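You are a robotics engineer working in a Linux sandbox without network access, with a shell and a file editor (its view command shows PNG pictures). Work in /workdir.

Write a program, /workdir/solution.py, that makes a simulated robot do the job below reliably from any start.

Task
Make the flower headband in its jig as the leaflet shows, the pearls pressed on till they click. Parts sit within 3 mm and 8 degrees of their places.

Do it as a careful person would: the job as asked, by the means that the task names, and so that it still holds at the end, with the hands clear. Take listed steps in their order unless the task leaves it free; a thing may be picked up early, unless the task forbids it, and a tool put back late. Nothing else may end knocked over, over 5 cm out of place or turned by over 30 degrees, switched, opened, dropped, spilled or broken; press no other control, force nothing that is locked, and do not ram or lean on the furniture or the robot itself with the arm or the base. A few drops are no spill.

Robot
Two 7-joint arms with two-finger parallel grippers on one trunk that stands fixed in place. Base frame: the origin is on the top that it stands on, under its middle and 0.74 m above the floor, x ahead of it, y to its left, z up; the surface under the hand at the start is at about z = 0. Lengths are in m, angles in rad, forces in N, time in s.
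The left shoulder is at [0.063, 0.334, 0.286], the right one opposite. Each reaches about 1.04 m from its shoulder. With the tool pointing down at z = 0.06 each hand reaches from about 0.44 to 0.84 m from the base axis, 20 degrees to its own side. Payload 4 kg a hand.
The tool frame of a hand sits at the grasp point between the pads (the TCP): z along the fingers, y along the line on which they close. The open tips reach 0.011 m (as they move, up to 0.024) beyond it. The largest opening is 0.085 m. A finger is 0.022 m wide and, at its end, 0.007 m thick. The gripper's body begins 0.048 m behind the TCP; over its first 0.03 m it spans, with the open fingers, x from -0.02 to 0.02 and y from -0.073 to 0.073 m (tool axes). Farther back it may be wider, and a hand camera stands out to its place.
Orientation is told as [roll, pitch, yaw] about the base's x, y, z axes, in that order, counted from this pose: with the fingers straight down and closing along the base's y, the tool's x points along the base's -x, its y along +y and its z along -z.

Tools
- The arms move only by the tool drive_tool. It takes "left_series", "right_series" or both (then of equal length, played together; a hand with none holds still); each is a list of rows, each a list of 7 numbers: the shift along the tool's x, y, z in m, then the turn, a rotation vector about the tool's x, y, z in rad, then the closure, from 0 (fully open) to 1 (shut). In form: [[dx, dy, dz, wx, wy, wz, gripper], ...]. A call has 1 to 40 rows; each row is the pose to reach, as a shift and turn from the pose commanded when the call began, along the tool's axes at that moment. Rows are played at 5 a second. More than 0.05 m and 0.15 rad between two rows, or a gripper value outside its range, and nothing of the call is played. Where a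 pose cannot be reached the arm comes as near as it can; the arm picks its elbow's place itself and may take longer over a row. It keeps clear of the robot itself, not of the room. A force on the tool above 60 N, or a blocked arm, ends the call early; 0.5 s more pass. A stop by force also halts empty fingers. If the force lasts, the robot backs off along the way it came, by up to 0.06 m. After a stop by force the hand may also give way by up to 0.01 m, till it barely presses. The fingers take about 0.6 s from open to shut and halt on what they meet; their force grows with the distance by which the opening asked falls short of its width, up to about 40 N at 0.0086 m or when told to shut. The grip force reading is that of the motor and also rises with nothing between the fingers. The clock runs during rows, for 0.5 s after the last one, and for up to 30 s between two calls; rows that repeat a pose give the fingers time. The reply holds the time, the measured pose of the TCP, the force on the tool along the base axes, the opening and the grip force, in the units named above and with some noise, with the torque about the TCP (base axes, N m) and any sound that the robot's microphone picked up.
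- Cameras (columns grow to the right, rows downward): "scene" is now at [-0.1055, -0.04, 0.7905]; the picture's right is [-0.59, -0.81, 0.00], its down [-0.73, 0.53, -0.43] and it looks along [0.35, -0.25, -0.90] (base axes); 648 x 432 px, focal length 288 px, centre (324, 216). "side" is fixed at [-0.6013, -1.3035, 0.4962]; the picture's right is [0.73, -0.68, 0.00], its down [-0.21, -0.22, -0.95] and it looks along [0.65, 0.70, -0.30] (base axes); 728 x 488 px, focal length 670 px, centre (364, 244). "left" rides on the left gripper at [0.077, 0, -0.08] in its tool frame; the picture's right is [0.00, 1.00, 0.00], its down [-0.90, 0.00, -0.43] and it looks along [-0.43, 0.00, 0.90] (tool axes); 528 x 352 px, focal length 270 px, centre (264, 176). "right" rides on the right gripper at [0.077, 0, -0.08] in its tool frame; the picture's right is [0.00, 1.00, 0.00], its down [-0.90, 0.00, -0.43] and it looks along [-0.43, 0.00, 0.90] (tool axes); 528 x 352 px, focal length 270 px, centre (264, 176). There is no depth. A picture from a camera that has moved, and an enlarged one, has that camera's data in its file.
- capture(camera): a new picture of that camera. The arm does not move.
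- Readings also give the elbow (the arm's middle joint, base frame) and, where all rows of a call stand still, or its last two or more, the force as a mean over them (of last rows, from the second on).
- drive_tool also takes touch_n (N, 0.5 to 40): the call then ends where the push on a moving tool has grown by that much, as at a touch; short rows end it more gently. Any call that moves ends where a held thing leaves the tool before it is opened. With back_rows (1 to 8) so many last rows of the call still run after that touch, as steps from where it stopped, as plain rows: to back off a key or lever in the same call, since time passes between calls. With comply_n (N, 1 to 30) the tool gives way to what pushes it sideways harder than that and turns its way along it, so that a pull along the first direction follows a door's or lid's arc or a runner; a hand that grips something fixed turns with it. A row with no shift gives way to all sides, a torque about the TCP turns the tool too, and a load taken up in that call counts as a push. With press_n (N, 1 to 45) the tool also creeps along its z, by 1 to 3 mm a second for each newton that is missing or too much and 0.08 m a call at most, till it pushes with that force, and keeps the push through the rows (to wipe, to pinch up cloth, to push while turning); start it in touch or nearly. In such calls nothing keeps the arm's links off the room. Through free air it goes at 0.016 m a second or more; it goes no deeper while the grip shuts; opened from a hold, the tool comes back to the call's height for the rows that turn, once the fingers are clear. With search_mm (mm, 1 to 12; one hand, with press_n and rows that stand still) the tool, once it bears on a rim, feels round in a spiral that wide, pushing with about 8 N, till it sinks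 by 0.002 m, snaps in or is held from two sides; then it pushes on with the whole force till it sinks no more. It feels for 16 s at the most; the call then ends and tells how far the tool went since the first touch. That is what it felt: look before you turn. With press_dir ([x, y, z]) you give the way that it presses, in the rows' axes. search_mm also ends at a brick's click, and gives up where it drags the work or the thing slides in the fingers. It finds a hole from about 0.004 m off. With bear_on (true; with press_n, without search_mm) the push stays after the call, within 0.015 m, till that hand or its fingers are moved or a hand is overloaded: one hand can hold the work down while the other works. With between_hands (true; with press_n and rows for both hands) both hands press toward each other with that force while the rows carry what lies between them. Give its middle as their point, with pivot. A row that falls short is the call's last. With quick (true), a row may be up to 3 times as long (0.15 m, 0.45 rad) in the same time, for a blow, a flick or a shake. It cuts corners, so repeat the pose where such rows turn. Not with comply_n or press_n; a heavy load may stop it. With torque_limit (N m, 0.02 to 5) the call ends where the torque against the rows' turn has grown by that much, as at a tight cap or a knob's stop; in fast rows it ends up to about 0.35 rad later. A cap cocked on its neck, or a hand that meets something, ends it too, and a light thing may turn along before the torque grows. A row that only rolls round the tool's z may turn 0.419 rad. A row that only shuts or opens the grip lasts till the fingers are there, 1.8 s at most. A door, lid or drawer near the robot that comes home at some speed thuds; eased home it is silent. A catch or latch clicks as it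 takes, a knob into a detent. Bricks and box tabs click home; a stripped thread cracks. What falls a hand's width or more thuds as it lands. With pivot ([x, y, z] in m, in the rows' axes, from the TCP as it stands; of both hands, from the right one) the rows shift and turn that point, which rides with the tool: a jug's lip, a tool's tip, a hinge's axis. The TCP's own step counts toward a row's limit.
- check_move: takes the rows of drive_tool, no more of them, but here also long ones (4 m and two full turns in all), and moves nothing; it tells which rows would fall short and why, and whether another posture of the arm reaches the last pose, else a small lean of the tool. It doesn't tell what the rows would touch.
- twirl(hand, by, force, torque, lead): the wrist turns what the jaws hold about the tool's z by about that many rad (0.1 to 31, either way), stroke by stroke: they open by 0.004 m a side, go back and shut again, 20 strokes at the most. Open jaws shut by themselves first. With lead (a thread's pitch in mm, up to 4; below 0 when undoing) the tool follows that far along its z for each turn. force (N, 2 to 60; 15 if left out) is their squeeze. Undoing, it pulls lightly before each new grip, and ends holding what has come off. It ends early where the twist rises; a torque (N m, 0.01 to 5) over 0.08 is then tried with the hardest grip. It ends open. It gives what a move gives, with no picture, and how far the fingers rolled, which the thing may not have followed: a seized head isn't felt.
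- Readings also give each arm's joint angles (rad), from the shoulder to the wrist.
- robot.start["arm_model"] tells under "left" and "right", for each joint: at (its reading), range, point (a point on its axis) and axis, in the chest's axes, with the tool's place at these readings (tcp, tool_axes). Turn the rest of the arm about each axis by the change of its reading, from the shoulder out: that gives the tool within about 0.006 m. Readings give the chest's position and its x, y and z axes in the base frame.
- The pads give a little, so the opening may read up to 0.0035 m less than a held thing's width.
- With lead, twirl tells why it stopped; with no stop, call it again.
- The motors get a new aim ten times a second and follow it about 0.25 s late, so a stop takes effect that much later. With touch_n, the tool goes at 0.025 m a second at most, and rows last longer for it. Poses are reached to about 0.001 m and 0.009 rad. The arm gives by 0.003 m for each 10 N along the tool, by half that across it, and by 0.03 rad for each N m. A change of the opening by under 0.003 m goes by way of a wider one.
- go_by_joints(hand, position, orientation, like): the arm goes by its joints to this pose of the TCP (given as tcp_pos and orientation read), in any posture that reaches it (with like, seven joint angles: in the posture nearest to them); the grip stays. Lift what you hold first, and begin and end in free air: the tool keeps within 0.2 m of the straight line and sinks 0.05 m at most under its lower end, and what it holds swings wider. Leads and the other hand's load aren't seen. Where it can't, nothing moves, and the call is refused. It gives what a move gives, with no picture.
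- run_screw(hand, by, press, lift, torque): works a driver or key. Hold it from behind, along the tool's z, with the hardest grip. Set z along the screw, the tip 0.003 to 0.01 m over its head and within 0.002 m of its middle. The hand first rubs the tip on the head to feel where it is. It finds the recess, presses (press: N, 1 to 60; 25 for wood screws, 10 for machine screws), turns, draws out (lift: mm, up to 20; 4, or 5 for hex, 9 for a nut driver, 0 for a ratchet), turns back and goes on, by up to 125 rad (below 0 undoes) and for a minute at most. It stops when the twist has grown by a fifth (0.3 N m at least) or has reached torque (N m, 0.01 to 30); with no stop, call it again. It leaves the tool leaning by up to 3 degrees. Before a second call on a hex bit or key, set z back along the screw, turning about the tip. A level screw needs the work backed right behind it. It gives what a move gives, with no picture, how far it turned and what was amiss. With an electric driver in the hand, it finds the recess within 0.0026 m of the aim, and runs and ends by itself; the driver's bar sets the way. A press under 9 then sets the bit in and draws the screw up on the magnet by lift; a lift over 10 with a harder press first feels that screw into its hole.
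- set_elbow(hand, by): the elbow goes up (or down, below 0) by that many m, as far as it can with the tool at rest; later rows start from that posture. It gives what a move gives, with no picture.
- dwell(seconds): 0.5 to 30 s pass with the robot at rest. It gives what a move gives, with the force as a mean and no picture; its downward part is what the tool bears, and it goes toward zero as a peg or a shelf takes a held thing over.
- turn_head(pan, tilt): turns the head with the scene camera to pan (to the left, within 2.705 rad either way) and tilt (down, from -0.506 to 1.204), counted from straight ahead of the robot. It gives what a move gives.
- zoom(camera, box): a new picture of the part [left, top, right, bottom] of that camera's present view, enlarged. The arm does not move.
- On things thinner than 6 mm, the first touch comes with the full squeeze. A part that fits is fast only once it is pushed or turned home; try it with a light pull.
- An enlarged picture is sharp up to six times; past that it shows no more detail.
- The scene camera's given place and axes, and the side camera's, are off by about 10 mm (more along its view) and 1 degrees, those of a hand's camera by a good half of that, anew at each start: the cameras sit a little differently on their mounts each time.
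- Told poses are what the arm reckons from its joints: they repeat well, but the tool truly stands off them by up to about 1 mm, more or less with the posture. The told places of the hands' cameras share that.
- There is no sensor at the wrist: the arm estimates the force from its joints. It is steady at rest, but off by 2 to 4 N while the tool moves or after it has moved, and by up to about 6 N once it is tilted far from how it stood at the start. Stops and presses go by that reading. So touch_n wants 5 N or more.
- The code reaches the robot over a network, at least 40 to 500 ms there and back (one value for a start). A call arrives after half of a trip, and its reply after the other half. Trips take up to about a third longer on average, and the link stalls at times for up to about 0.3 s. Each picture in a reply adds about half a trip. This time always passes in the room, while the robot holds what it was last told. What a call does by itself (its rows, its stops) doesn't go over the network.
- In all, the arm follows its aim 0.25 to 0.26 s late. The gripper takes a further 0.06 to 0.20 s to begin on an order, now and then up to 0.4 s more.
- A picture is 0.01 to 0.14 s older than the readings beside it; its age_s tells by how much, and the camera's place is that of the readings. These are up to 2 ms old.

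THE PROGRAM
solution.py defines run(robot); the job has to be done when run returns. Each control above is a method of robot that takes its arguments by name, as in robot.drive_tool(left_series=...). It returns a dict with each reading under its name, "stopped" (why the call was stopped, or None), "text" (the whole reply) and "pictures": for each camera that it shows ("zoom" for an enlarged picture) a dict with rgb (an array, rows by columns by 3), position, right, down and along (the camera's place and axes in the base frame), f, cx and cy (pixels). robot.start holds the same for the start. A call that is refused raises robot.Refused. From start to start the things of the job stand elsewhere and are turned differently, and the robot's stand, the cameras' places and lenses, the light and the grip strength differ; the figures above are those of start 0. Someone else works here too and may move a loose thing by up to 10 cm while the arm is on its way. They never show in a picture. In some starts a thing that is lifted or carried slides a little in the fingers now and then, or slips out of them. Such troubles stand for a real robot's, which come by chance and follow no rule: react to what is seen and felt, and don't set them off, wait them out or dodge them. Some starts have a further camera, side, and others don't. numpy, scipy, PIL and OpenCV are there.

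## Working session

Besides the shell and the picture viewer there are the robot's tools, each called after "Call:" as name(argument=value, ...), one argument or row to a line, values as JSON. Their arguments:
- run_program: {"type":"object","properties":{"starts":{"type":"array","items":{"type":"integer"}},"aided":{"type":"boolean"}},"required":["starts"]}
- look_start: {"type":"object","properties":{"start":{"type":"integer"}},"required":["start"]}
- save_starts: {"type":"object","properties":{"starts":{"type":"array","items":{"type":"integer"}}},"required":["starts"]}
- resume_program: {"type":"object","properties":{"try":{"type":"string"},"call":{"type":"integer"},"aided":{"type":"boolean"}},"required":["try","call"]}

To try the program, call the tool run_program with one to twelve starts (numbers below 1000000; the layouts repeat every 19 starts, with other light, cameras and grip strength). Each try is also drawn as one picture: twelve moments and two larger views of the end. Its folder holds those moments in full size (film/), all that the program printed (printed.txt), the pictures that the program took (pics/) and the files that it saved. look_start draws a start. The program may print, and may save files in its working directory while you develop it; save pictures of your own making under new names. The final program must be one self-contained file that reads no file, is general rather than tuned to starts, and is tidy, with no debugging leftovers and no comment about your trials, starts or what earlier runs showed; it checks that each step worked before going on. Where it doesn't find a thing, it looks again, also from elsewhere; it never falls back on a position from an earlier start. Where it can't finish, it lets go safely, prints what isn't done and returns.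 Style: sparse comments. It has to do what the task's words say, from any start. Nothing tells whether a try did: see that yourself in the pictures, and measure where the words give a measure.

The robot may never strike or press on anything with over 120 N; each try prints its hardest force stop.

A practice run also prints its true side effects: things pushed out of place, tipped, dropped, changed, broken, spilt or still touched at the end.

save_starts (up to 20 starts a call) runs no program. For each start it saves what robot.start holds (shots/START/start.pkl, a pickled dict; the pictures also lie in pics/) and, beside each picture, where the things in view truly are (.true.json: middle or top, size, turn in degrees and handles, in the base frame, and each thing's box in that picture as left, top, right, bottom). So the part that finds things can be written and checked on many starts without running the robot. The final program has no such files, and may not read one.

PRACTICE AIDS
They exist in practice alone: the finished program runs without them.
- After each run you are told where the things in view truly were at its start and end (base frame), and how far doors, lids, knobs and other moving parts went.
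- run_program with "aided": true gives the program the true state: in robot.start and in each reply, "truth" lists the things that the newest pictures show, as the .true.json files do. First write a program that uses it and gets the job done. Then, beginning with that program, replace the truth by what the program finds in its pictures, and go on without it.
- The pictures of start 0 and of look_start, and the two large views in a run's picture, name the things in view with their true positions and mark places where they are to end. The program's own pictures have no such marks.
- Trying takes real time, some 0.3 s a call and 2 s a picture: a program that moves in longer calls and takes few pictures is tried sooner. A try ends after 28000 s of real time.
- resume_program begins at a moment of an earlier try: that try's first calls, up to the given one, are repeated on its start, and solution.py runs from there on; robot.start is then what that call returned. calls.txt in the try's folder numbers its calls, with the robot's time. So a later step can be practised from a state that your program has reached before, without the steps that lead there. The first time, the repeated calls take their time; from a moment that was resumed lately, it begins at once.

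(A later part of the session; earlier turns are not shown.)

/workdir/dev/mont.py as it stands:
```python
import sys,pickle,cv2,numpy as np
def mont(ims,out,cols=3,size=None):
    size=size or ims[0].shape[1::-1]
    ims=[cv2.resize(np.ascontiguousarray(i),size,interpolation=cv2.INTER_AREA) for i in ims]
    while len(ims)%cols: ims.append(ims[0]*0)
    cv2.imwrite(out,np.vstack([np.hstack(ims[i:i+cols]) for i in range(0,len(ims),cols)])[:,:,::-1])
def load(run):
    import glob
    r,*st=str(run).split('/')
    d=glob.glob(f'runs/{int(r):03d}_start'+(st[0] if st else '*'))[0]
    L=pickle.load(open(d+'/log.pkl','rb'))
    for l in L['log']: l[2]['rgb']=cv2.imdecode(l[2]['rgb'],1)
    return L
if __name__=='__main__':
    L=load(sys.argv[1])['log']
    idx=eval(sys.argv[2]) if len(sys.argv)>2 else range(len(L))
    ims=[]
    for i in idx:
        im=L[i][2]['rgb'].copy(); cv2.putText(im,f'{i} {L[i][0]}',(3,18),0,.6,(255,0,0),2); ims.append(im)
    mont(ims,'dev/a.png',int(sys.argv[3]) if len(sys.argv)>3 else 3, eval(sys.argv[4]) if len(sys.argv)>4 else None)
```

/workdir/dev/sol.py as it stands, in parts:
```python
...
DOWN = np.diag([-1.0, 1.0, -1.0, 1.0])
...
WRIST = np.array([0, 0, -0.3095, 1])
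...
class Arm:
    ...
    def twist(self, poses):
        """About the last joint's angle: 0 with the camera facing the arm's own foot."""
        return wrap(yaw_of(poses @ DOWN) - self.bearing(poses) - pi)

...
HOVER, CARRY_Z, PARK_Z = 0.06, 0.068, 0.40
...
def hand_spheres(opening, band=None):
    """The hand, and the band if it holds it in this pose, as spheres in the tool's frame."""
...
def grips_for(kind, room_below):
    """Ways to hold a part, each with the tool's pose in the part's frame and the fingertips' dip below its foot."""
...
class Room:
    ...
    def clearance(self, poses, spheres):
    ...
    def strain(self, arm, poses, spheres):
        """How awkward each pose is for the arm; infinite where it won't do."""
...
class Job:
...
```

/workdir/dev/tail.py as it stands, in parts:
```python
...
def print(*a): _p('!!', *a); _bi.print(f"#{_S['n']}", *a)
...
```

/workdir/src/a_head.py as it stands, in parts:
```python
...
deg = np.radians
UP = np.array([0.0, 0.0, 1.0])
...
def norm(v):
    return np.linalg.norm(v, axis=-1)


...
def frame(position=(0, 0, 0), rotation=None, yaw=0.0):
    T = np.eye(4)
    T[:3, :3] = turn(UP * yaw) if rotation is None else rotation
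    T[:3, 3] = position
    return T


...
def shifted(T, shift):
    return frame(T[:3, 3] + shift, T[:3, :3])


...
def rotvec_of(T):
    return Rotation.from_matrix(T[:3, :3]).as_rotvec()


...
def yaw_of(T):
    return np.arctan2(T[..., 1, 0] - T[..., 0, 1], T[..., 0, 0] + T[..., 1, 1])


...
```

```bash
cd /workdir && cat src/c_fit.py; cat dev/v7.py; cat dev/build.sh; cat dev/fault.py; ls dev
```

```text
# ---------------------------------------------------------------- measuring things exactly

Shape = namedtuple('Shape', 'feature outline')
Fit = namedtuple('Fit', 'pose share fix')


def prism(points, normals, low, high):
    def outline(eye):
        away = np.sum((points - eye) * normals, 1) > 0
        return points + UP * np.where(away, high, low)[:, None], normals, np.cross(UP, normals)
    return outline


def band_shape():
    arc = heading(np.linspace(-ARC_END + 0.03, ARC_END - 0.03, 130))
    rim = heading(np.linspace(-2.2, 2.2, 50))
    points = [(ARC_R + ARC_HALF_WIDTH) * arc, (ARC_R - ARC_HALF_WIDTH) * arc]
    normals = [arc, -arc]
    free = np.all([norm(points[0] - post_foot(post)) > PAD_R + 0.002 for post in POSTS], 0)
    points[0], normals[0] = points[0][free], arc[free]
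    for post, (angle, _) in POSTS.items():
        normals.append(turned(rim, np.array(angle)))
        points.append(post_foot(post) + PAD_R * normals[-1])
    for side in (1, -1):
        points.append((ARC_R + np.linspace(-0.001, 0.001, 6))[:, None] * heading(side * ARC_END))
        normals.append(np.tile(heading(side * (ARC_END + pi / 2)), (6, 1)))
    return Shape('band', prism(np.vstack(points), np.vstack(normals), 0.0005, BAND_H - 0.0005))


def ring_shape(kind):
    ring = RINGS[kind]
    (long, wide), half = ring.cap, heading(np.linspace(-1.35, 1.35, 17))
    yaws = like_turns(kind)
    points = turned(half * [long, wide, 0] + [ring.tip - long, 0, 0], yaws).reshape(-1, 3)
    normals = turned(half * [wide, long, 0], yaws).reshape(-1, 3)
    normals /= norm(normals)[:, None]

    def outline(eye):
        # The outline runs where the sight line grazes the rounded edge.
        surface = np.cross(points - eye, np.cross(UP, normals)) * np.copysign(1, eye[2])
        surface /= norm(surface)[:, None]
        return points + 0.45 * RING_H * (surface - normals), surface, np.cross(points - eye, surface) / norm(eye)
    return Shape(kind, outline)


def ball_outline(eye):
    sight = eye / norm(eye)
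    u = np.cross(sight, np.eye(3)[np.argmin(abs(sight))])
    u /= norm(u)
    circle = heading(np.linspace(0, 2 * pi, 72, endpoint=False))[:, :2] @ [u, np.cross(sight, u)]
    return PEARL_R * (circle + sight * PEARL_R / norm(eye)), circle, np.cross(sight, circle)


def pearl_outline(eye):
    on_ball, normals, tangents = ball_outline(eye)
    outward = heading(np.arctan2(on_ball[:, 1], on_ball[:, 0]))
    rims = outward[:, None] * PEARL_PROFILE[:, :1] + UP * PEARL_PROFILE[:, 1:]
    farthest = np.argmax(np.sum(rims * on_ball[:, None], -1), 1)
    return rims[np.arange(len(rims)), farthest], normals, tangents


def arc_shape():
    arc = heading(np.linspace(-ARC_END + 0.06, ARC_END - 0.06, 110))
    normals = np.vstack([arc, -arc])
    return Shape('light', prism(ARC_R * np.vstack([arc, arc]) + ARC_HALF_WIDTH * normals, normals, 0, 0))


def plate_outline(eye):
    edge, out = plate_edges(24)
    away = np.sum((edge - eye) * out, 1) > 0
    return edge[away], -out[away], np.cross(UP, out[away])


SHAPES = {'arc': arc_shape(), 'plate': Shape('light', plate_outline), 'band': band_shape(),
          'pearl': Shape('white', pearl_outline), 'ball': Shape('any', ball_outline),
          **{kind: ring_shape(kind) for kind in RINGS}}
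CAMERA_DOUBT = np.array([0.005, 0.005, 0.008, 0.012, 0.012, 0.012])


def find_edges(view, shape, pose, reach, covered):
    """Seeks the shape's outline within reach of where the pose puts it."""
    local, normals, tangents = shape.outline(apply(inv(pose), view.eye))
    points = apply(pose, local)
    shown = view.shows(points) & ~hidden_by(points, view.eye, covered)
    local, points, normals, tangents = local[shown], points[shown], normals[shown], tangents[shown]
    pixels = view.project(points)
    along = view.project(apply(pose, local + 1e-4 * tangents)) - pixels
    across = np.c_[along[:, 1], -along[:, 0]] / norm(along)[:, None]
    gain = np.sum(across * (view.project(apply(pose, local + 1e-4 * normals)) - pixels), 1)
    across *= np.sign(gain)[:, None]
    metres = norm(points - view.eye) / view.f
    steps = np.linspace(-1, 1, 61)
    span = np.maximum(reach / metres, 3.0)[:, None]
    probes = pixels[:, None] + (span * steps)[..., None] * across[:, None]
    gap = np.maximum(span / 20, 1.5)[..., None] * across[:, None]
    drop = view.contrast(shape.feature, probes - gap, probes + gap)
    best = np.argmax(drop * (1 - 0.4 * steps ** 2), 1)
    peak = drop[np.arange(len(best)), best]
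    weight = np.maximum(drop - 0.6 * peak[:, None], 0) * (abs(steps - steps[best][:, None]) * span < np.maximum(span / 10, 2))
    offset = span[:, 0] * (weight @ steps) / (weight.sum(1) + 1e-9)
    found = pixels + offset[:, None] * across
    good = (peak > 0.08) & (best > 0) & (best < len(steps) - 1) & view.inside(found, 2)
    return local[good], found[good], across[good] * metres[good, None], len(local)


def hidden_by(points, eye, discs):
    hidden = np.zeros(len(points), bool)
    for centre, radius in discs:
        cross = eye + (points - eye) * ((centre[2] - eye[2]) / (points[:, 2] - eye[2]))[:, None]
        hidden |= norm(cross - centre) < radius
    return hidden


def refine(kind, views, pose, spread, reach=0.003, least=0.0007, fix=None, covered=(), shaded=False):
    """Fits a part's pose to its outline in the views; with fix, the camera's mounting too.

    spread is the doubt about the given pose, in its own axes: three shifts and three turns.
    """
    shape = SHAPES[kind]
    doubt = np.maximum(np.r_[spread, CAMERA_DOUBT if fix is not None else []], 1e-7)
    x = np.r_[np.zeros(6), fix if fix is not None else []] / doubt

    def moved(x):
        return nudged(pose, (x * doubt)[:6])

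    def misses(x, edges):
        part, out = moved(x), []
        for view, (local, found, across, _) in zip(views, edges):
            camera = view.pose if fix is None else nudged(view.told, (x * doubt)[6:])
            out.append(np.sum((view.project(apply(part, local), camera) - found) * across, 1))
        return np.concatenate(out)

    for window in [*np.maximum(reach * np.array([1, 0.6, 0.3]), 2 * least), 1.6 * least, least]:
        # A part's own colour tells its outline from others; any change of colour places it more exactly.
        if (window < 2 * least and shape.feature != 'light') or (shaded and shape.feature == 'white'):
            shape = shape._replace(feature='any')
        edges = [find_edges(view, shape, moved(x), window, covered) for view in views]
        trust = np.concatenate([np.full(len(e[0]), min(1, 30 / max(len(e[0]), 1))) for e in edges]) / 1e-4 ** 2
        for scale in (window / 2, window / 3, window / 4, window / 4):
            miss = misses(x, edges)
            slopes = np.stack([misses(x + 1e-3 * e, edges) - miss for e in np.eye(len(x))], 1) / 1e-3
            weighted = slopes.T * trust / (1 + (miss / scale) ** 2) ** 2
            x = x - np.linalg.solve(weighted @ slopes + np.eye(len(x)), weighted @ miss + x)
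        if fix is not None:
            for view in views:
                view.pose = nudged(view.told, (x * doubt)[6:])
    share = np.sum(abs(misses(x, edges)) < 0.0004) / max(sum(e[3] for e in edges), 20)
    return Fit(moved(x), share, (x * doubt)[6:])


def measure(kind, view, pose, reach, covered=(), depth=0.004, needed=0.68, free=False):
    """The part's pose near the given one. Unless free, its height and tilt stand if the picture agrees with them."""
    turnable = 0.1 * (kind != 'pearl')
    yaws = np.array([0, 1, -1]) * like_turns(kind)[1] / 3 if kind in RINGS else [0]
    for shaded, tiltable, yaw in itertools.product((False, True), (0, turnable), yaws):
        fit = refine(kind, [view], pose @ frame(yaw=yaw), [depth] * 3 + [tiltable, tiltable, turnable], reach,
                     covered=covered, shaded=shaded)
        if fit.share > (0.5 if kind == 'band' else needed):
            break
    else:
        return None
    close = dict(reach=0, covered=covered, shaded=True)
    gap = inv(pose) @ refine(kind, [view], fit.pose, [depth] * 3 + [turnable] * 3, **close).pose
    if tilt_of(gap) > min(0.002 / radius_of(kind), deg(4.5)):
        return pose @ gap
    gap = frame(gap[:3, 3], yaw=yaw_of(gap))
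    if free:
        return pose @ gap
    agrees = abs(gap[2, 3]) < (0.002 if kind == 'pearl' else 0.0015)
    gap[2, 3] *= not agrees
    return refine(kind, [view], pose @ gap, [0.002, 0.002, 0.002 * (not agrees), 0, 0, turnable], **close).pose


def ring_posture(kind, views, centre, covered):
    """The best fit of a ring that may lean any way."""
    leans = [np.zeros(3)] + [deg(tilt) * heading(deg(a)) for tilt in (25, 50, 85) for a in range(tilt, 360 + tilt, 45)]
    trials = [frame(centre, turn(lean) @ turn(UP * like_turns(kind)[1] * third / 3)) for lean in leans for third in range(3)]
    fits = [refine(kind, views, trial, [0.01] * 3 + [0.25] * 3, 0.004, covered=covered) for trial in trials]
    best = max(fits, key=lambda fit: fit.share)
    return best._replace(pose=best.pose @ frame(rotation=turn([pi * (best.pose[2, 2] < 0), 0, 0])))


def pearl_posture(views, centres):
    """How a pearl is turned, from the way its outlines depart from circles."""
    tilts, yaws = (a.ravel() for a in np.meshgrid(deg(np.arange(0, 181, 5.0)), deg(np.arange(0, 360, 5.0))))
    axes = np.sin(tilts)[:, None] * heading(yaws) + np.cos(tilts)[:, None] * UP
    cost = 0
    for view, centre in zip(views, centres):
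        local, found, across, _ = find_edges(view, SHAPES['ball'], frame(centre), 0.0018, ())
        radii = norm(local) + np.sum((found - view.project(centre + local)) * across, 1)
        normals = local / norm(local)[:, None]
        rise = (normals @ axes.T)[..., None]
        miss = radii[:, None] - np.max(np.sqrt(np.maximum(1 - rise ** 2, 0)) * PEARL_PROFILE[:, 0] + rise * PEARL_PROFILE[:, 1], -1)
        shifts = np.c_[normals, np.ones(len(normals))]
        miss -= shifts @ np.linalg.pinv(shifts, 1e-3) @ miss
        cost = cost + np.log1p((miss / 0.00015) ** 2).sum(0)
    best = np.argmin(cost)
    return turn(UP * yaws[best]) @ turn([0, tilts[best], 0])
from dbg import *
import time
class R:
    class Refused(Exception): pass
for s,kind,nmade in ((19,'pearl',10),(21,'pearl',8),(23,'pearl',10),(28,'pearl',9),(27,'yellow',5)):
    L=load(f'15/{s}'); r=R(); r.start=pickle.load(open(f'shots/{s}/start.pkl','rb')); job=Job(r)
    job.room.jig,job.room.leaflet=L['jig'],L['leaflet']
    for a in job.arms: a.jig=L['jig']; a.can_follow=lambda p:True
    for k,post in job.todo[:nmade]: job.made.append(Placed(k,post,inv(L['jig'])@job.goals(k,post)[0]))
    if kind=='pearl': pose=[F for F in L['fits'] if F['who']=='grasp' and F['kind']=='pearl'][-1]['out'][0]
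    else: pose=frame([.330,-.283,.025],turn(pi/2*heading(deg(19))))
    t0=time.time(); print(s,apply(inv(L['jig']),pose[:3,3])*1000,job.has_fallen(kind,pose),job.is_hemmed_in(kind,pose))
    inward=(L['jig']-pose)[:3,3]*(1,1,0)
    D=drags_for(kind,pose,job.obstacles(kind),0.008*inward/(norm(inward)+.01))
    print('  ',[(d*1000).round(1)[:2].tolist() for d,g in D[:5]])
    arm,grip,_=job.plan(kind,frame(pose[:3,3]),[frame(pose[:3,3]+D[0][0])],D[0][1]); print('  ',arm.side,grip.hold[:3,3]*1000,np.degrees(tilt_of(grip.hold@DOWN)),grip_room(kind,frame(pose[:3,3]),grip,job.obstacles(kind)),time.time()-t0)
cd /workdir; cat src/[a-y]_*.py > dev/sol.py
if [ "$1" = dev ]; then cat dev/sol.py dev/tail.py > solution.py; fi
if [ "$1" = fault ]; then cat dev/sol.py dev/tail.py dev/fault.py > solution.py; fi
if [ "$1" = final ]; then cp dev/sol.py solution.py; fi


# ======== development only: made-up troubles, to exercise the recoveries
import zlib as _zl, collections as _co
_F = {'rng': None, 'done': _co.Counter(), 'mode': None}
_RATE = {'band': 0.0, 'pearl': 0.75, 'yellow': 0.6, 'white': 0.6}; _OTHER = 0.25; _MOST = 2
_MODES = ['early', 'way', 'late', 'late', 'late']
_pick = Job.pick
def _fpick(job, kind, arm, grip, pose):
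    _pick(job, kind, arm, grip, pose)
    if _F['rng'] is None: _F['rng'] = np.random.default_rng(_zl.crc32(job.robot.start['pictures']['scene']['rgb'].tobytes()))
    rng, key = _F['rng'], job.todo[0]; _F['mode'] = None
    if _sys._getframe(1).f_code.co_name == 'stand_up': return
    if _F['done'][key] < (1 if kind == 'pearl' else _MOST) and rng.random() < _RATE.get(kind, _OTHER):
        _F['mode'] = rng.choice(_MODES)
        print('FAULT', kind, key[1], _F['mode'])
    _F['done'][key] += 1
Job.pick = _fpick
_drive = Arm.drive
def _fdrive(arm, poses, **k):
    mode, rng = _F['mode'], _F['rng']
    if arm.held is not None and mode in ('early', 'way', 'late'):
        _F['mode'] = None
        n = {'early': 1, 'way': int(rng.integers(1, len(poses))), 'late': len(poses) - int(rng.integers(0, 3))}[mode]
        _drive(arm, poses[:max(n, 1)], **k)
        arm.opening = arm.grip.width + 0.014
        return _drive(arm, [arm.aim] * 3)
    return _drive(arm, poses, **k)
Arm.drive = _fdrive
_lih = Job.look_in_hand
def _flih(job, kind, arm, view=None):
    _lih(job, kind, arm, view)
    if _F['mode'] == 'down':
        _F['mode'] = None; raise Trouble('made-up')
    if _F['mode'] == 'miss':
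        _F['n'] = _F.get('n', 0) + 1
        if _F['n'] % 2 == 0 or kind == 'band': _F['mode'] = None
        arm.held = shifted(arm.held, (0.0045 if kind == 'band' else 0.0026) * heading(_F['rng'].uniform(0, 6.3)))
Job.look_in_hand = _flih
__pycache__
a.png
b.png
b1.py
b2.py
b3.py
b4.py
b5.py
bench.pkl
bench2.pkl
bench_make.py
build.sh
bv.py
bw.py
cal003.npy
dbg.py
ed.py
exp1.py
fault.py
fitmodel.py
geo.py
lay.pkl
lay.py
lg.sh
lib0.py
mech.py
mont.py
scenes0.png
scenes12.png
scenes18.png
scenes6.png
sol.py
sol_old.py
spots.pkl
t1.py
t10.py
t11.py
t12.py
t13.py
t2.py
t3.py
t4.py
t5.py
t6.py
t7.py
t8.py
t9.py
tail.py
u1.py
u2.py
u3.py
u4.py
u5.py
v1.py
v2.py
v3.py
v4.py
v5.py
v6.py
v7.py
```

```bash
cd /workdir && cat dev/tail.py dev/dbg.py dev/lg.sh; ls runs | tail -14; cat runs/016_start19/printed.txt | head -30
```

```text
# ======== development logging only
import pickle as _pk, time as _tm, traceback as _tb, sys as _sys, builtins as _bi
np.set_printoptions(precision=2, suppress=True, linewidth=220)
_LOG = []; _S = {'tag': '', 'truth': [], 't': 0, 'n': 0}; _OUT = open('log.txt', 'w', buffering=1)
def _p(*a): _bi.print(*a, file=_OUT)
def print(*a): _p('!!', *a); _bi.print(f"#{_S['n']}", *a)
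_NAMES = {'band': 'headband', 'green': 'leaf ring', 'pink': 'large petal ring', 'white': 'small petal ring', 'yellow': 'small petal ring', 'blue': 'medium petal ring', 'purple': 'medium petal ring', 'pearl': 'snap pearl', 'ball': 'snap pearl'}
def _near(kind, p):
    c = [t for t in _S['truth'] if t['name'] == _NAMES.get(kind)]
    if not c: return None, None
    t = min(c, key=lambda t: norm(np.array(t['centre']) - p)); q = np.array(t['centre'])
    if kind == 'band': q = q - 0.022 * heading(deg(t['yaw'] + 90)) - [0, 0, .019]
    return t, q
def _truth(kind, p):
    t, q = _near(kind, p)
    return f" | truth d={(p - q) * 1000} yaw={t['yaw']} tilt={t['tilt']}" if t else ''
class _Spy:
    def __init__(s, r): s._r = r; s.start = r.start; s.Refused = r.Refused; s.n = 0
    def __getattr__(s, name):
        def call(**kw):
            try: r = getattr(s._r, name)(**kw)
            except s.Refused as e: _p(f'  refused {name}: {e}'); raise
            s.n += 1; _S['n'] = s.n
            _S['truth'] = r.get('truth', _S['truth']); _S['t'] = r.get('time_s', _S['t'])
            who = _sys._getframe(2).f_code.co_name
            if name == 'drive_tool':
                h = 'left' if 'left_series' in kw else 'right'; opts = {k: v for k, v in kw.items() if 'series' not in k}
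                odd = [l for l in r['text'].split('\n') if ' out of reach' in l or 'heard' in l or 'short' in l or 'search' in l or 'felt' in l]
                _p(f"  #{s.n} t={r['time_s']} {h[0]} n={len(kw[h + '_series'])} p={np.array(r[h + '_tcp_pos']) * 1000} w={r[h + '_width'] * 1000:.1f} F={r[h + '_ft_force']} q={np.array(r[h + '_joint angles'])} el={np.array(r[h + '_elbow'])} {opts or ''} {r['stopped'] or ''} {odd or ''}")
                if 'search_mm' in kw: _p(r['text'])
            elif name == 'check_move':
                if 'every row is in' not in r['text']: _p(f"  #{s.n} check: {r['text'][:300]}")
            elif name in ('zoom', 'capture'):
                p = r['pictures']['zoom' if name == 'zoom' else kw['camera']]
                _LOG.append((f"{_S['tag']} {who}", kw['camera'], {**p, 'rgb': cv2.imencode('.png', p['rgb'])[1]}, {'call': s.n, 'truth': _S['truth']})); _p(f"  #{s.n} pic {len(_LOG) - 1} {kw['camera']} {who}")
            else: _p(f"  #{s.n} {name} {kw} {r['stopped']}")
            return r
        return call
_refine = refine; _measure = measure; _FITS = []
def _vid(v): return next((i for i, l in list(enumerate(_LOG))[::-1] if np.allclose(l[2]['position'], v.told[:3, 3]) and l[2]['f'] == v.f), None)
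def refine(kind, views, pose, spread, *a, **k):
    before = [v.pose.copy() for v in views]
    f = _refine(kind, views, pose, spread, *a, **k); d = step_to(pose, f.pose); who = _sys._getframe(1).f_code.co_name
    _S.setdefault('shares', []).append(round(float(f.share), 2))
    if who == 'measure': return f
    _FITS.append(dict(kind=kind, who=who, views=[(_vid(v), b, v.hand) for v, b in zip(views, before)], pose=pose, spread=spread, a=a, k=k, out=tuple(f)))
    _p(f"    fit{len(_FITS) - 1} {who} {kind} x{len(views)} p={f.pose[:3, 3] * 1000} yaw={np.degrees(yaw_of(f.pose)):.1f} d={d[:3] * 1000} {np.degrees(d[3:])} share={f.share:.2f}", f.fix * 1000 if len(f.fix) else '', _truth(kind, f.pose[:3, 3]))
    return f
def measure(kind, view, pose, *a, **k):
    _S['shares'] = []; who = _sys._getframe(2).f_code.co_name
    r = _measure(kind, view, pose, *a, **k); q = pose if r is None else r; d = step_to(pose, q)
    _FITS.append(dict(kind=kind, who=who, views=[(_vid(view), view.pose.copy(), view.hand)], pose=pose, spread=None, a=a, k=k, out=(q, 0 if r is None else 1)))
    _p(f"    fit{len(_FITS) - 1} {who} {kind} {'NONE ' if r is None else ''}p={q[:3, 3] * 1000} yaw={np.degrees(yaw_of(q)):.1f} tilt={np.degrees(tilt_of(q)):.1f} d={d[:3] * 1000} {np.degrees(d[3:])} shares={_S['shares']}", _truth(kind, q[:3, 3]))
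    return r
def _wrap(cls, name, before=None, after=None):
    fn = getattr(cls, name)
    def w(self, *a, **k):
        if before: before(self, *a, **k)
        r = fn(self, *a, **k)
        if after: after(self, r, *a, **k)
        return r
    setattr(cls, name, w)
def _step(job, kind, post):
    _S['tag'] = kind; _p(f"== {kind} {post} t={_S['t']} call={job.robot.n} leads", [(round(float(s), 2), *(p[:2, 3] * 1000).round().astype(int).tolist()) for s, p in job.leads[kind]])
_wrap(Job, 'do_step', _step)
_wrap(Job, 'plan', after=lambda job, c, kind, pose, *a: _p(f"  plan {c[0].side} lean={np.degrees(tilt_of(c[1].hold @ DOWN)):.0f} hold={c[1].hold[:3, 3] * 1000} w={c[1].width} twist={np.degrees(c[0].twist(pose @ c[1].hold)):.0f}->{np.degrees(c[0].twist(job.room.jig @ c[2] @ c[1].hold)):.0f}"))
def _where(job, kind, pose):
    t, q = _near(kind, pose[:3, 3])
    return f"at {apply(inv(job.room.jig), pose[:3, 3]) * 1000} tilt {np.degrees(tilt_of(pose)):.0f}" + (f" (true {t['tilt']}, off {(pose[:3, 3] - q) * 1000})" if t else '')
_wrap(Job, 'drag_clear', after=lambda job, r, kind, pose, tried: print('dragged', kind, _where(job, kind, pose), 'way', job.room.jig[:3, :3].T @ r))
_wrap(Job, 'locate', after=lambda job, r, kind, post: job.has_fallen(kind, r) and print('found', kind, _where(job, kind, r)))
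_wrap(Job, 'straighten', after=lambda job, r, part: r and print('straightened', part.kind, part.post))
_wrap(Arm, 'go', after=lambda arm, r, pose, *a, **k: _p(f"      err={(arm.pose[:3, 3] - pose[:3, 3]) * 1000} {np.degrees(step_to(pose, arm.pose)[3:])}"))
def _score(job):
    jig = job.room.jig; out = []; level = {p: 0 for p in POSTS}
    for kind, post in [('band', None)] + STEPS:
        goal = jig[:3, 3] if kind == 'band' else apply(jig, post_foot(post) + UP * (BAND_H + RING_H * level[post] + foot_of(kind)))
        if post: level[post] += 1
        t, q = _near(kind, goal)
        if not t: out.append(f'{kind}:?'); continue
        dy = 0 if kind == 'pearl' else np.degrees(wrap(deg(t['yaw']) - yaw_of(jig) + pi / 2, 2 * pi / (RINGS[kind].petals if post else 1)))
        out.append(f"{kind[:3]} {norm((q - goal)[:2]) * 1000:.1f}/{(q - goal)[2] * 1000:.0f}/{dy:.0f}/{t['tilt']}")
    return '; '.join(out)
_run = run
def run(robot):
    t0 = _tm.time(); c0 = _tm.process_time(); jobs = []
    _wrap(Job, 'make', lambda job: jobs.append(job))
    spy = _Spy(robot)
    try:
        _run(spy)
        if 'truth' in robot.start:
            spy.capture(camera='scene'); print('SCORE', _score(jobs[0]))
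    except BaseException:
        _p(_tb.format_exc()); raise
    finally:
        j = jobs[0]
        _pk.dump(dict(log=_LOG, fits=_FITS, grey={**{a.side: a.grey for a in j.arms}, 'scene': j.scene_grey}, fix={a.side: a.fix for a in j.arms}, jig=j.room.jig, leaflet=j.room.leaflet), open('log.pkl', 'wb'))
        print(f'END todo={len(j.todo)} real={_tm.time() - t0:.0f}s cpu={_tm.process_time() - c0:.0f}s')
import cv2,numpy as np,pickle
import sol
from sol import *
from mont import mont
def overlay(v,kind,T,k=1.0,covered=()):
    im=np.clip(v.rgb*160,0,255).astype(np.uint8); im=cv2.resize(im,None,fx=k,fy=k,interpolation=cv2.INTER_CUBIC)
    sh=SHAPES[kind]; loc,_,_=sh.outline(apply(inv(T),v.eye)); P=apply(T,loc); ok=v.shows(P)&~hidden_by(P,v.eye,covered)
    for (x,y),o in zip((v.project(P)+.5)*k-.5,ok):
        if abs(x)<5000 and abs(y)<5000: cv2.circle(im,(int(x*16),int(y*16)),14,(0,0,255) if o else (255,160,0),-1,cv2.LINE_AA,4)
    return im
np.set_printoptions(precision=2,suppress=True,linewidth=200)
from mont import load
def views_of(L,n):
    F=L['fits'][n]; out=[]
    for i,pose,hand in F['views']:
        tag,cam,p,x=L['log'][i]
        v=View(p,L['grey'][cam],L['fix'].get(cam,np.zeros(6))); v.hand=hand
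        if 'fix' not in F['k']: v.pose=pose
        out.append(v)
    return out
def show(L,n,k=1.0):
    F=L['fits'][n]; v=views_of(L,n)[-1]; im=overlay(v,F['kind'],F['out'][0],k,F['k'].get('covered',()))
    cv2.putText(im,f"{n} {F['who']} {F['out'][1]:.2f}",(3,18),0,.6,(255,0,0),2); return im
if __name__=='__main__':
    import sys
    ims=[]; cols=3; k=1
    for a in sys.argv[1:]:
        if a[0]=='c': cols=int(a[1:]); continue
        if a[0]=='k': k=float(a[1:]); continue
        r,ns=a.split(':'); L=load(r)
        for n in ns.split(','):
            if n[0]=='p':
                im=L['log'][int(n[1:])][2]['rgb'].copy(); im=cv2.resize(im,(int(528*k),int(352*k))); cv2.putText(im,f"{n} {L['log'][int(n[1:])][0]}",(3,18),0,.6,(255,0,0),2); ims.append(im)
            else: ims.append(show(L,int(n),k))
    mont(ims,'dev/a.png',cols)
# usage: lg.sh run/start from to  (call numbers)
r=${1%/*}; s=${1#*/}
awk -v a=$2 -v b=$3 '/^  #[0-9]+/{n=substr($1,2)+0} n>=a&&n<=b' runs/$(printf %03d $r)_start$s/log.txt | sed -E 's/ q=\[[^]]*\] el=\[[^]]*\]//; s/ +/ /g; s/the force on the tool changed by as much as was asked; the commanded pose now lies on the line.*/TOUCH/; s/-0\. /0 /g' | cut -c1-${4:-210}
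015_start29
015_start30
016_start19
016_start21
016_start23
016_start24
016_start25
016_start27
016_start28
016_start30
016_start31
016_start32
016_start33
016_start34
#36 band (jig): it no longer lies where it did; looking again
#41 band (jig): no hand can take it to its place; looking again
#45 band (jig): no hand can take it to its place; looking again
#49 band (jig): no hand can take it to its place; looking again
#53 band (jig): no hand can take it to its place; looking again
#57 band (jig): no hand can take it to its place; looking again
#61 band (jig): no hand can take it to its place; looking again
#65 band (jig): no hand can take it to its place; looking again
#69 band (jig): no hand can take it to its place; looking again
#73 band (jig): no hand can take it to its place; looking again
#77 band (jig): no hand can take it to its place; looking again
#81 band (jig): no hand can take it to its place; looking again
#85 band (jig): no hand can take it to its place; looking again
#89 band (jig): no hand can take it to its place; looking again
#93 band (jig): no hand can take it to its place; looking again
#97 band (jig): no hand can take it to its place; looking again
#97 Stopped: the band part would not go on. Not done: band (jig), blue (right), purple (left), green (middle), yellow (right), yellow (left), pink (middle), white (middle), pearl (right), pearl (left), pearl (middle)
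#101 SCORE ban 237.6/-12/-104/0; blu 145.7/-6/-28/0; pur 248.0/-6/-28/0; gre 274.7/-6/17/0; yel 154.6/-12/-28/0; yel 239.9/-12/-28/0; pin 357.6/-12/-28/0; whi 208.0/-18/17/0; pea 224.4/-18/0/0; pea 128.6/-18/0/0; pea 166.8/-24/0/0
#101 END todo=11 real=191s cpu=26s
```

```bash
cd /workdir && export OMP_NUM_THREADS=1 && sh dev/build.sh && cat > dev/w1.py <<'E'
from dbg import *
import json,glob
class R:
    class Refused(Exception): pass
L=load('16/19'); r=R(); r.start=pickle.load(open('shots/19/start.pkl','rb')); job=Job(r)
job.room.jig,job.room.leaflet=L['jig'],L['leaflet']
for a in job.arms: a.jig=L['jig']; a.can_follow=lambda p:True; print(a.side,a.shoulder)
pose=frame([.1973,-.249,0],yaw=deg(-104.3))
G=grips_for('band',0); arm=job.arms[1]; goal=L['jig']
for g in G:
    pick=pose@g.hold; put=goal@g.hold; sp=hand_spheres(g.gape)
    P=np.array([pick,shifted(pick,UP*HOVER),put,shifted(put,UP*HOVER)])
    span=norm((P@WRIST)[:,:3]-arm.shoulder); tw=arm.twist(P); cl=job.room.clearance(P,sp)
    ok=np.isfinite(job.room.strain(arm,P,sp))
    if ok[:2].all() or ok[2:].all(): print(round(np.degrees(np.arctan2(g.hold[1,3],g.hold[0,3]))),round(np.degrees(yaw_of(g.hold@DOWN))),round(np.degrees(rotvec_of(frame(yaw=-yaw_of(g.hold@DOWN))@g.hold@DOWN)[1])),span*1000,tw,cl*1000,ok*1)
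for s in range(38):
    T=json.load(open(glob.glob(f'shots/{s}/pics/*scene.true.json')[0]))
    T=T if isinstance(T,list) else T.get('things',T)
    print(s,[(t['name'],np.round(t['centre'],3).tolist(),t['yaw']) for t in T if t['name'] in('headband',) or 'jig' in t['name']])
E
python3 dev/w1.py | cut -c1-170
```

```text
left [0.06 0.33 0.29]
right [ 0.06 -0.33  0.29]
-92 -2 0 [135.   166.56 299.56 317.33] [ 0.39  0.39 -2.4  -2.4 ] [  0.67   0.67  42.92 102.92] [0 0 1 1]
-90 -2 6 [106.48 144.13 325.14 341.45] [ 0.53  0.53 -2.47 -2.47] [-28.51 -28.51  43.33 103.33] [0 0 1 1]
-94 -2 -6 [165.39 191.81 275.63 294.7 ] [ 0.31  0.31 -2.31 -2.31] [ 28.34  28.34  43.33 103.33] [0 0 1 1]
-88 -2 12 [ 80.63 124.17 351.5  365.93] [ 0.79  0.79 -2.53 -2.53] [-54.72 -53.67  42.27 102.27] [0 0 1 1]
-86 -2 18 [ 61.59 108.43 378.26 390.49] [ 1.29  1.29 -2.58 -2.58] [-73.31 -61.07  39.74  99.74] [0 0 1 1]
-83 -2 24 [ 57.17  99.29 405.09 414.89] [ 1.95  1.95 -2.63 -2.63] [-75.94 -71.79  35.77  95.77] [0 0 1 1]
-101 -2 -24 [257.3  269.81 217.32 235.07] [ 0.19  0.19 -1.96 -1.96] [32.79 51.9  41.88 92.26] [1 1 0 0]
-92 178 0 [135.   166.56 299.56 317.33] [-2.75 -2.75  0.74  0.74] [-22.04 -22.04  42.92 102.92] [0 0 1 1]
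-94 178 6 [165.39 191.81 275.63 294.7 ] [-2.83 -2.83  0.83  0.83] [-14.01 -14.01  43.33 103.33] [0 0 1 1]
-90 178 -6 [106.48 144.13 325.14 341.45] [-2.61 -2.61  0.67  0.67] [-28.51 -28.51  43.33 103.33] [0 0 1 1]
-88 178 -12 [ 80.63 124.17 351.5  365.93] [-2.35 -2.35  0.61  0.61] [-54.72 -53.67  36.03  96.03] [0 0 1 1]
-86 178 -18 [ 61.59 108.43 378.26 390.49] [-1.85 -1.85  0.56  0.56] [-73.31 -61.07  25.9   85.9 ] [0 0 1 1]
-83 178 -24 [ 57.17  99.29 405.09 414.89] [-1.19 -1.19  0.51  0.51] [-75.94 -71.79  21.54  74.79] [0 0 1 1]
-81 9 0 [125.48 158.94 307.4  324.73] [ 0.63  0.63 -2.24 -2.24] [ -9.62  -9.62  42.92 102.92] [0 0 1 1]
-79 9 6 [102.18 140.98 329.24 345.36] [ 0.86  0.86 -2.32 -2.32] [-33.8  -33.8   43.33 103.33] [0 0 1 1]
-83 9 -6 [152.61 180.9  287.75 306.07] [ 0.49  0.49 -2.14 -2.14] [ 16.62  16.62  43.33 103.33] [0 0 1 1]
-77 9 12 [ 84.73 126.87 352.38 366.78] [ 1.22  1.22 -2.39 -2.39] [-51.3  -51.3   42.27 102.27] [0 0 1 1]
-85 9 -12 [181.17 204.3  270.35 288.87] [ 0.4   0.4  -2.03 -2.03] [ 27.17  27.17  42.27 102.27] [0 0 1 1]
-75 9 18 [ 77.62 118.27 376.38 388.68] [ 1.71  1.71 -2.45 -2.45] [-56.98 -56.98  39.74  99.74] [0 0 1 1]
-72 9 24 [ 83.72 116.62 400.89 410.78] [ 2.13  2.13 -2.51 -2.51] [-48.95 -48.95  35.77  95.77] [0 0 1 1]
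-81 -171 0 [125.48 158.94 307.4  324.73] [-2.51 -2.51  0.91  0.91] [-12.78 -12.78  42.92 102.92] [0 0 1 1]
-83 -171 6 [152.61 180.9  287.75 306.07] [-2.65 -2.65  1.    1.  ] [ -9.47  -9.47  43.33 103.33] [0 0 1 1]
-79 -171 -6 [102.18 140.98 329.24 345.36] [-2.28 -2.28  0.82  0.82] [-33.8  -33.8   43.33 103.33] [0 0 1 1]
-85 -171 12 [181.17 204.3  270.35 288.87] [-2.74 -2.74  1.11  1.11] [ -3.9   -3.9   42.27 102.27] [0 0 1 1]
-77 -171 -12 [ 84.73 126.87 352.38 366.78] [-1.92 -1.92  0.75  0.75] [-51.3  -51.3   36.03  96.03] [0 0 1 1]
-75 -171 -18 [ 77.62 118.27 376.38 388.68] [-1.44 -1.44  0.69  0.69] [-56.98 -56.98  25.9   85.9 ] [0 0 1 1]
-72 -171 -24 [ 83.72 116.62 400.89 410.78] [-1.02 -1.02  0.64  0.64] [-48.95 -48.95  24.15  74.79] [0 0 1 1]
-70 20 0 [117.68 152.86 313.78 330.78] [ 0.89  0.89 -2.08 -2.08] [-18.15 -18.15  42.92 102.92] [0 0 1 1]
-68 20 6 [101.8  140.71 331.38 347.41] [ 1.2   1.2  -2.17 -2.17] [-34.81 -34.81  43.33 103.33] [0 0 1 1]
-72 20 -6 [139.9  170.32 298.84 316.52] [ 0.69  0.69 -1.97 -1.97] [  2.59   2.59  43.33 103.33] [0 0 1 1]
-66 20 12 [ 94.42 133.53 350.79 365.26] [ 1.59  1.59 -2.25 -2.25] [-41.62 -41.62  42.27 102.27] [0 0 1 1]
-74 20 -12 [165.21 190.29 286.59 304.12] [ 0.55  0.55 -1.86 -1.86] [ 8.58  8.58 42.27 96.03] [0 0 1 1]
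-64 20 18 [ 97.69 132.32 371.56 384.01] [ 1.98  1.98 -2.32 -2.32] [-36.53 -36.53  39.74  99.74] [0 0 1 1]
-76 20 -18 [192.22 211.93 277.55 294.  ] [ 0.46  0.46 -1.74 -1.74] [14.75 14.75 39.74 99.74] [0 0 1 1]
-61 20 24 [110.74 137.31 393.29 403.37] [ 2.26  2.26 -2.38 -2.38] [-25.69 -25.69  35.77  95.77] [0 0 1 1]
-79 20 -24 [220.13 234.62 272.2  286.57] [ 0.39  0.39 -1.62 -1.62] [21.02 21.02 35.77 95.77] [0 0 1 1]
-70 -160 0 [117.68 152.86 313.78 330.78] [-2.25 -2.25  1.07  1.07] [-18.15 -18.15  42.92 102.92] [0 0 1 1]
-72 -160 6 [139.9  170.32 298.84 316.52] [-2.45 -2.45  1.17  1.17] [  1.36   1.36  43.33 103.33] [0 0 1 1]
-68 -160 -6 [101.8  140.71 331.38 347.41] [-1.94 -1.94  0.97  0.97] [-34.81 -34.81  43.33 103.33] [0 0 1 1]
-74 -160 12 [165.21 190.29 286.59 304.12] [-2.59 -2.59  1.28  1.28] [  2.23   2.23  42.27 102.27] [0 0 1 1]
-66 -160 -12 [ 94.42 133.53 350.79 365.26] [-1.55 -1.55  0.89  0.89] [-41.62 -41.62  36.03  96.03] [0 0 1 1]
-76 -160 18 [192.22 211.93 277.55 294.  ] [-2.68 -2.68  1.4   1.4 ] [ 5.33  5.33 39.74 99.74] [0 0 1 1]
-64 -160 -18 [ 97.69 132.32 371.56 384.01] [-1.17 -1.17  0.82  0.82] [-36.53 -36.53  25.9   85.9 ] [0 0 1 1]
-79 -160 24 [220.13 234.62 272.2  286.57] [-2.75 -2.75  1.52  1.52] [10.74 10.74 35.77 95.77] [0 0 1 1]
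-61 -160 -24 [110.74 137.31 393.29 403.37] [-0.88 -0.88  0.76  0.76] [-25.69 -25.69  17.2   74.79] [0 0 1 1]
-22 68 0 [116.76 152.16 321.88 338.47] [ 2.21  2.21 -1.4  -1.4 ] [-19.16 -19.16  42.92 102.92] [0 0 1 1]
-20 68 6 [138.16 168.89 317.69 334.37] [ 2.42  2.42 -1.51 -1.51] [  0.25   0.25  43.33 103.33] [0 0 1 1]
-24 68 -6 [102.07 140.91 329.37 345.49] [ 1.89  1.89 -1.29 -1.29] [-34.59 -34.59  43.33 103.33] [0 0 1 1]
-18 68 12 [162.91 188.3  316.54 332.5 ] [ 2.57  2.57 -1.62 -1.62] [  3.49   3.49  42.27 102.27] [0 0 1 1]
-26 68 -12 [ 96.12 134.74 339.53 354.46] [ 1.5   1.5  -1.19 -1.19] [-39.88 -39.88  36.03  96.03] [0 0 1 1]
-16 68 18 [189.55 209.51 318.5  332.94] [ 2.67  2.67 -1.72 -1.72] [ 5.93  5.93 39.74 99.74] [0 0 1 1]
-28 68 -18 [100.66 134.52 352.05 365.16] [ 1.14  1.14 -1.1  -1.1 ] [-33.52 -33.52  39.74  85.9 ] [0 0 1 1]
-13 68 24 [217.21 231.88 323.54 335.72] [ 2.74  2.74 -1.82 -1.82] [10.69 10.69 35.77 95.77] [0 0 1 1]
-31 68 -24 [114.5  140.36 366.58 377.38] [ 0.87  0.87 -1.02 -1.02] [-25.07 -25.07  35.77  74.79] [0 0 1 1]
-22 -112 0 [116.76 152.16 321.88 338.47] [-0.93 -0.93  1.75  1.75] [-19.16 -19.16  42.92 102.92] [0 0 1 1]
-24 -112 6 [102.07 140.91 329.37 345.49] [-1.25 -1.25  1.85  1.85] [-34.59 -34.59  43.33 103.33] [0 0 1 1]
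-20 -112 -6 [138.16 168.89 317.69 334.37] [-0.72 -0.72  1.64  1.64] [  0.25   0.25  43.33 103.33] [0 0 1 1]
-26 -112 12 [ 96.12 134.74 339.53 354.46] [-1.64 -1.64  1.95  1.95] [-39.88 -39.88  42.27 102.27] [0 0 1 1]
-18 -112 -12 [162.91 188.3  316.54 332.5 ] [-0.57 -0.57  1.53  1.53] [ 6.09  6.09 36.03 96.03] [0 0 1 1]
-28 -112 18 [100.66 134.52 352.05 365.16] [-2.01 -2.01  2.04  2.04] [-33.52 -33.52  39.74  99.74] [0 0 1 1]
-16 -112 -18 [189.55 209.51 318.5  332.94] [-0.48 -0.48  1.42  1.42] [12.13 12.13 25.9  85.9 ] [0 0 1 1]
-31 -112 24 [114.5  140.36 366.58 377.38] [-2.28 -2.28  2.12  2.12] [-25.07 -25.07  35.77  95.77] [0 0 1 1]
-13 -112 -24 [217.21 231.88 323.54 335.72] [-0.41 -0.41  1.32  1.32] [18.29 18.29 16.09 74.79] [0 0 1 1]
22 112 0 [155.15 183.27 300.49 318.21] [ 3.14  3.14 -0.76 -0.76] [-14.9  -14.9   42.92 102.92] [0 0 1 1]
24 112 6 [187.95 211.57 277.01 295.99] [ 3.14  3.14 -0.85 -0.85] [ -2.75  -2.75  43.33 103.33] [0 0 1 1]
20 112 -6 [122.7  156.5  325.68 341.97] [ 3.14  3.14 -0.69 -0.69] [-26.17 -26.17  43.33 103.33] [0 0 1 1]
18 112 -12 [ 90.02 130.46 351.72 366.14] [ 3.14  3.14 -0.62 -0.62] [-42.59 -42.59  36.03  96.03] [0 0 1 1]
16 112 -18 [ 57.55 106.19 378.2  390.43] [ 3.14  3.14 -0.57 -0.57] [-74.38 -61.07  25.9   85.9 ] [0 0 1 1]
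13 112 -24 [ 27.55  85.73 404.8  414.6 ] [ 3.12  3.12 -0.53 -0.53] [-105.33  -71.79   16.09   74.79] [0 0 1 1]
22 -68 0 [155.15 183.27 300.49 318.21] [-0.   -0.    2.38  2.38] [ 22.1   22.1   42.92 102.92] [0 0 1 1]
20 -68 6 [122.7  156.5  325.68 341.97] [-0.   -0.    2.45  2.45] [-10.31 -10.31  43.33 103.33] [0 0 1 1]
24 -68 -6 [187.95 211.57 277.01 295.99] [-0.   -0.    2.29  2.29] [ 50.69  50.69  43.33 103.33] [0 0 1 1]
18 -68 12 [ 90.02 130.46 351.72 366.14] [-0.   -0.    2.52  2.52] [-42.59 -42.59  42.27 102.27] [0 0 1 1]
16 -68 18 [ 57.55 106.19 378.2  390.43] [-0.01 -0.01  2.57  2.57] [-74.38 -61.07  39.74  99.74] [0 0 1 1]
13 -68 24 [ 27.55  85.73 404.8  414.6 ] [-0.02 -0.02  2.61  2.61] [-105.33  -71.79   35.77   95.77] [0 0 1 1]
31 -68 -24 [283.56 294.95 220.42 237.94] [-0.   -0.    1.94  1.94] [32.79 78.98 35.77 74.79] [1 1 0 0]
68 160 -6 [176.65 201.6  288.51 306.78] [-2.27 -2.27  0.01  0.01] [ 46.15  46.15  43.33 103.33] [0 0 1 1]
66 160 -12 [156.35 182.65 321.33 337.06] [-2.1  -2.1   0.01  0.01] [27.02 27.02 36.03 96.03] [0 0 1 1]
76 160 18 [281.09 294.92 152.97 181.12] [-2.66 -2.66  0.01  0.01] [57.74 83.79 26.15 26.15] [1 1 0 0]
64 160 -18 [140.86 166.75 353.45 366.51] [-1.88 -1.88  0.01  0.01] [13.05 13.05 25.9  85.9 ] [0 0 1 1]
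79 160 24 [309.21 319.69 118.19 148.32] [-2.71 -2.71  0.02  0.02] [53.77 93.28 -4.8  -4.8 ] [1 1 0 0]
61 160 -24 [132.18 155.12 384.75 395.05] [-1.64 -1.64  0.01  0.01] [ 5.6   5.6  17.2  74.79] [0 0 1 1]
76 -20 -18 [281.09 294.92 152.97 181.12] [ 0.48  0.48 -3.13 -3.13] [ 43.9  103.9   26.15  26.15] [1 1 0 0]
79 -20 -24 [309.21 319.69 118.19 148.32] [ 0.43  0.43 -3.12 -3.12] [32.79 92.79 -4.8  -4.8 ] [1 1 0 0]
79 171 -6 [188.46 212.02 276.45 295.46] [-2.11 -2.11  0.18  0.18] [ 58.14  58.14  43.33 103.33] [0 0 1 1]
77 171 -12 [172.7  196.83 308.7  325.04] [-1.94 -1.94  0.16  0.16] [43.42 43.42 36.03 96.03] [0 0 1 1]
87 171 18 [281.15 294.97 145.44 174.8 ] [-2.55 -2.55  0.36  0.36] [57.74 96.87 17.82 17.82] [1 1 0 0]
75 171 -18 [162.11 185.05 340.35 353.9 ] [-1.74 -1.74  0.14  0.14] [34.08 34.08 25.9  85.9 ] [0 0 1 1]
90 171 24 [307.59 318.12 113.2  144.38] [-2.61 -2.61  0.47  0.47] [ 53.77 104.48 -10.85 -10.85] [1 1 0 0]
72 171 -24 [157.91 177.55 371.29 381.95] [-1.53 -1.53  0.13  0.13] [30.79 30.79 24.15 74.79] [0 0 1 1]
87 -9 -18 [281.15 294.97 145.44 174.8 ] [ 0.59  0.59 -2.78 -2.78] [ 43.9  103.9   17.82  17.82] [1 1 0 0]
90 -9 -24 [307.59 318.12 113.2  144.38] [ 0.53  0.53 -2.68 -2.68] [ 32.79  92.79 -10.85 -10.85] [1 1 0 0]
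90 -178 -6 [199.31 221.73 263.66 283.54] [-1.96 -1.96  0.36  0.36] [ 61.33  69.08  43.33 103.33] [0 0 1 1]
88 -178 -12 [188.23 210.59 294.39 311.48] [-1.79 -1.79  0.32  0.32] [54.03 58.87 36.03 96.03] [0 0 1 1]
98 -178 18 [278.71 292.65 145.39 174.76] [-2.44 -2.44  0.72  0.72] [ 57.74 107.04  16.7   16.7 ] [1 1 0 0]
86 -178 -18 [182.37 203.03 324.82 338.99] [-1.6  -1.6   0.28  0.28] [43.9 54.  25.9 85.9] [0 0 1 1]
101 -178 24 [303.17 313.85 120.23 149.95] [-2.51 -2.51  0.91  0.91] [53.77 97.79 -5.54 -5.54] [1 1 0 0]
83 -178 -24 [182.35 199.61 354.78 365.93] [-1.42 -1.42  0.26  0.26] [32.79 54.63 21.54 74.79] [0 0 1 1]
90 2 6 [199.31 221.73 263.66 283.54] [ 1.18  1.18 -2.78 -2.78] [61.33 69.08 43.33 82.79] [0 0 1 1]
88 2 12 [188.23 210.59 294.39 311.48] [ 1.35  1.35 -2.82 -2.82] [58.87 58.87 42.27 93.92] [0 0 1 1]
98 2 -18 [278.71 292.65 145.39 174.76] [ 0.7   0.7  -2.42 -2.42] [ 43.9 103.9  16.7  16.7] [1 1 0 0]
101 2 -24 [303.17 313.85 120.23 149.95] [ 0.63  0.63 -2.23 -2.23] [32.79 92.79 -5.54 -5.54] [1 1 0 0]
0 [('headband', [0.228, -0.189, 0.019], 165.0)]
1 [('headband', [0.192, 0.153, 0.019], 77.0)]
2 [('headband', [0.204, -0.163, 0.019], -158.0)]
3 [('headband', [0.206, 0.189, 0.019], -152.0)]
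4 [('headband', [0.196, 0.304, 0.019], -1.0)]
5 [('headband', [0.235, 0.299, 0.019], -4.0)]
6 [('headband', [0.031, -0.169, 0.019], -139.0)]
7 [('headband', [0.214, 0.283, 0.019], 155.0)]
8 [('headband', [0.19, -0.104, 0.019], 43.0)]
9 [('headband', [0.133, 0.145, 0.019], -18.0)]
10 [('headband', [0.173, 0.173, 0.019], -176.0)]
11 [('headband', [0.249, 0.43, 0.019], -56.0)]
12 [('headband', [0.108, -0.176, 0.019], -26.0)]
13 [('headband', [0.288, 0.393, 0.019], -78.0)]
14 [('headband', [0.181, -0.009, 0.019], 119.0)]
15 [('headband', [0.197, -0.148, 0.019], 146.0)]
16 [('headband', [0.134, -0.161, 0.019], -55.0)]
17 [('headband', [0.146, 0.176, 0.019], 71.0)]
18 [('headband', [0.16, 0.142, 0.019], -125.0)]
19 [('headband', [0.228, -0.189, 0.019], 165.0)]
20 [('headband', [0.192, 0.153, 0.019], 77.0)]
21 [('headband', [0.204, -0.163, 0.019], -158.0)]
22 [('headband', [0.206, 0.189, 0.019], -152.0)]
23 [('headband', [0.196, 0.304, 0.019], -1.0)]
24 [('headband', [0.235, 0.299, 0.019], -4.0)]
25 [('headband', [0.031, -0.169, 0.019], -139.0)]
26 [('headband', [0.214, 0.283, 0.019], 155.0)]
27 [('headband', [0.19, -0.104, 0.019], 43.0)]
28 [('headband', [0.133, 0.145, 0.019], -18.0)]
29 [('headband', [0.173, 0.173, 0.019], -176.0)]
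30 [('headband', [0.249, 0.43, 0.019], -56.0)]
31 [('headband', [0.108, -0.176, 0.019], -26.0)]
32 [('headband', [0.288, 0.393, 0.019], -78.0)]
33 [('headband', [0.181, -0.009, 0.019], 119.0)]
34 [('headband', [0.197, -0.148, 0.019], 146.0)]
35 [('headband', [0.134, -0.161, 0.019], -55.0)]
36 [('headband', [0.146, 0.176, 0.019], 71.0)]
37 [('headband', [0.16, 0.142, 0.019], -125.0)]
```

```bash
cd /workdir && export OMP_NUM_THREADS=1 && cat > dev/w2.py <<'E'
from dbg import *
import json,glob,os
out={}
for d in sorted(glob.glob('runs/01[0-6]_start*')):
    if not os.path.exists(d+'/log.pkl'): continue
    s=int(d.split('start')[1])
    if s%19 in out: continue
    L=pickle.load(open(d+'/log.pkl','rb'))
    if 'jig' in L and L.get('leaflet') is not None: out[s%19]=(L['jig'],L['leaflet'],{k:np.any(v!=0) for k,v in L['fix'].items()})
pickle.dump(out,open('dev/jigs.pkl','wb'))
for k in sorted(out): print(k,out[k][0][:3,3]*1000,round(np.degrees(yaw_of(out[k][0]))),out[k][2])
E
python3 dev/w2.py; grep -l "band (jig): it no longer" runs/01*/printed.txt | wc -l; ls -d runs/01* | wc -l
```

```text
0 [ 270.28 -474.57   12.  ] 0 {'left': np.False_, 'right': np.True_}
1 [270.35 -74.79  12.  ] 0 {'left': np.True_, 'right': np.True_}
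2 [ 269.54 -474.01   12.  ] 0 {'left': np.False_, 'right': np.True_}
3 [270.28 -75.84  12.  ] 0 {'left': np.True_, 'right': np.True_}
4 [270.28  23.89  12.  ] 0 {'left': np.True_, 'right': np.True_}
5 [218.88  74.45  12.  ] 0 {'left': np.True_, 'right': np.True_}
6 [ 244.02 -143.98   12.  ] 45 {'left': np.True_, 'right': np.True_}
7 [268.74  24.67  12.  ] 0 {'left': np.True_, 'right': np.True_}
8 [ 278.5 -372.5   12. ] 4 {'left': np.False_, 'right': np.False_}
9 [269.17 -74.9   12.  ] 0 {'left': np.True_, 'right': np.True_}
10 [ 295.  -168.5   12. ] 4 {'left': np.False_, 'right': np.False_}
11 [269.41 123.69  12.  ] 0 {'left': np.True_, 'right': np.True_}
12 [ 270.05 -374.83   12.  ] 0 {'left': np.True_, 'right': np.True_}
13 [269.51 124.49  12.  ] 0 {'left': np.True_, 'right': np.True_}
14 [ 269.54 -274.52   12.  ] 0 {'left': np.True_, 'right': np.True_}
15 [ 270.33 -375.07   12.  ] 0 {'left': np.True_, 'right': np.True_}
16 [ 269.65 -374.97   12.  ] 0 {'left': np.True_, 'right': np.True_}
17 [269.3  -75.02  12.  ] 0 {'left': np.True_, 'right': np.True_}
18 [270.13 -74.86  12.  ] 0 {'left': np.True_, 'right': np.True_}
2
52
```

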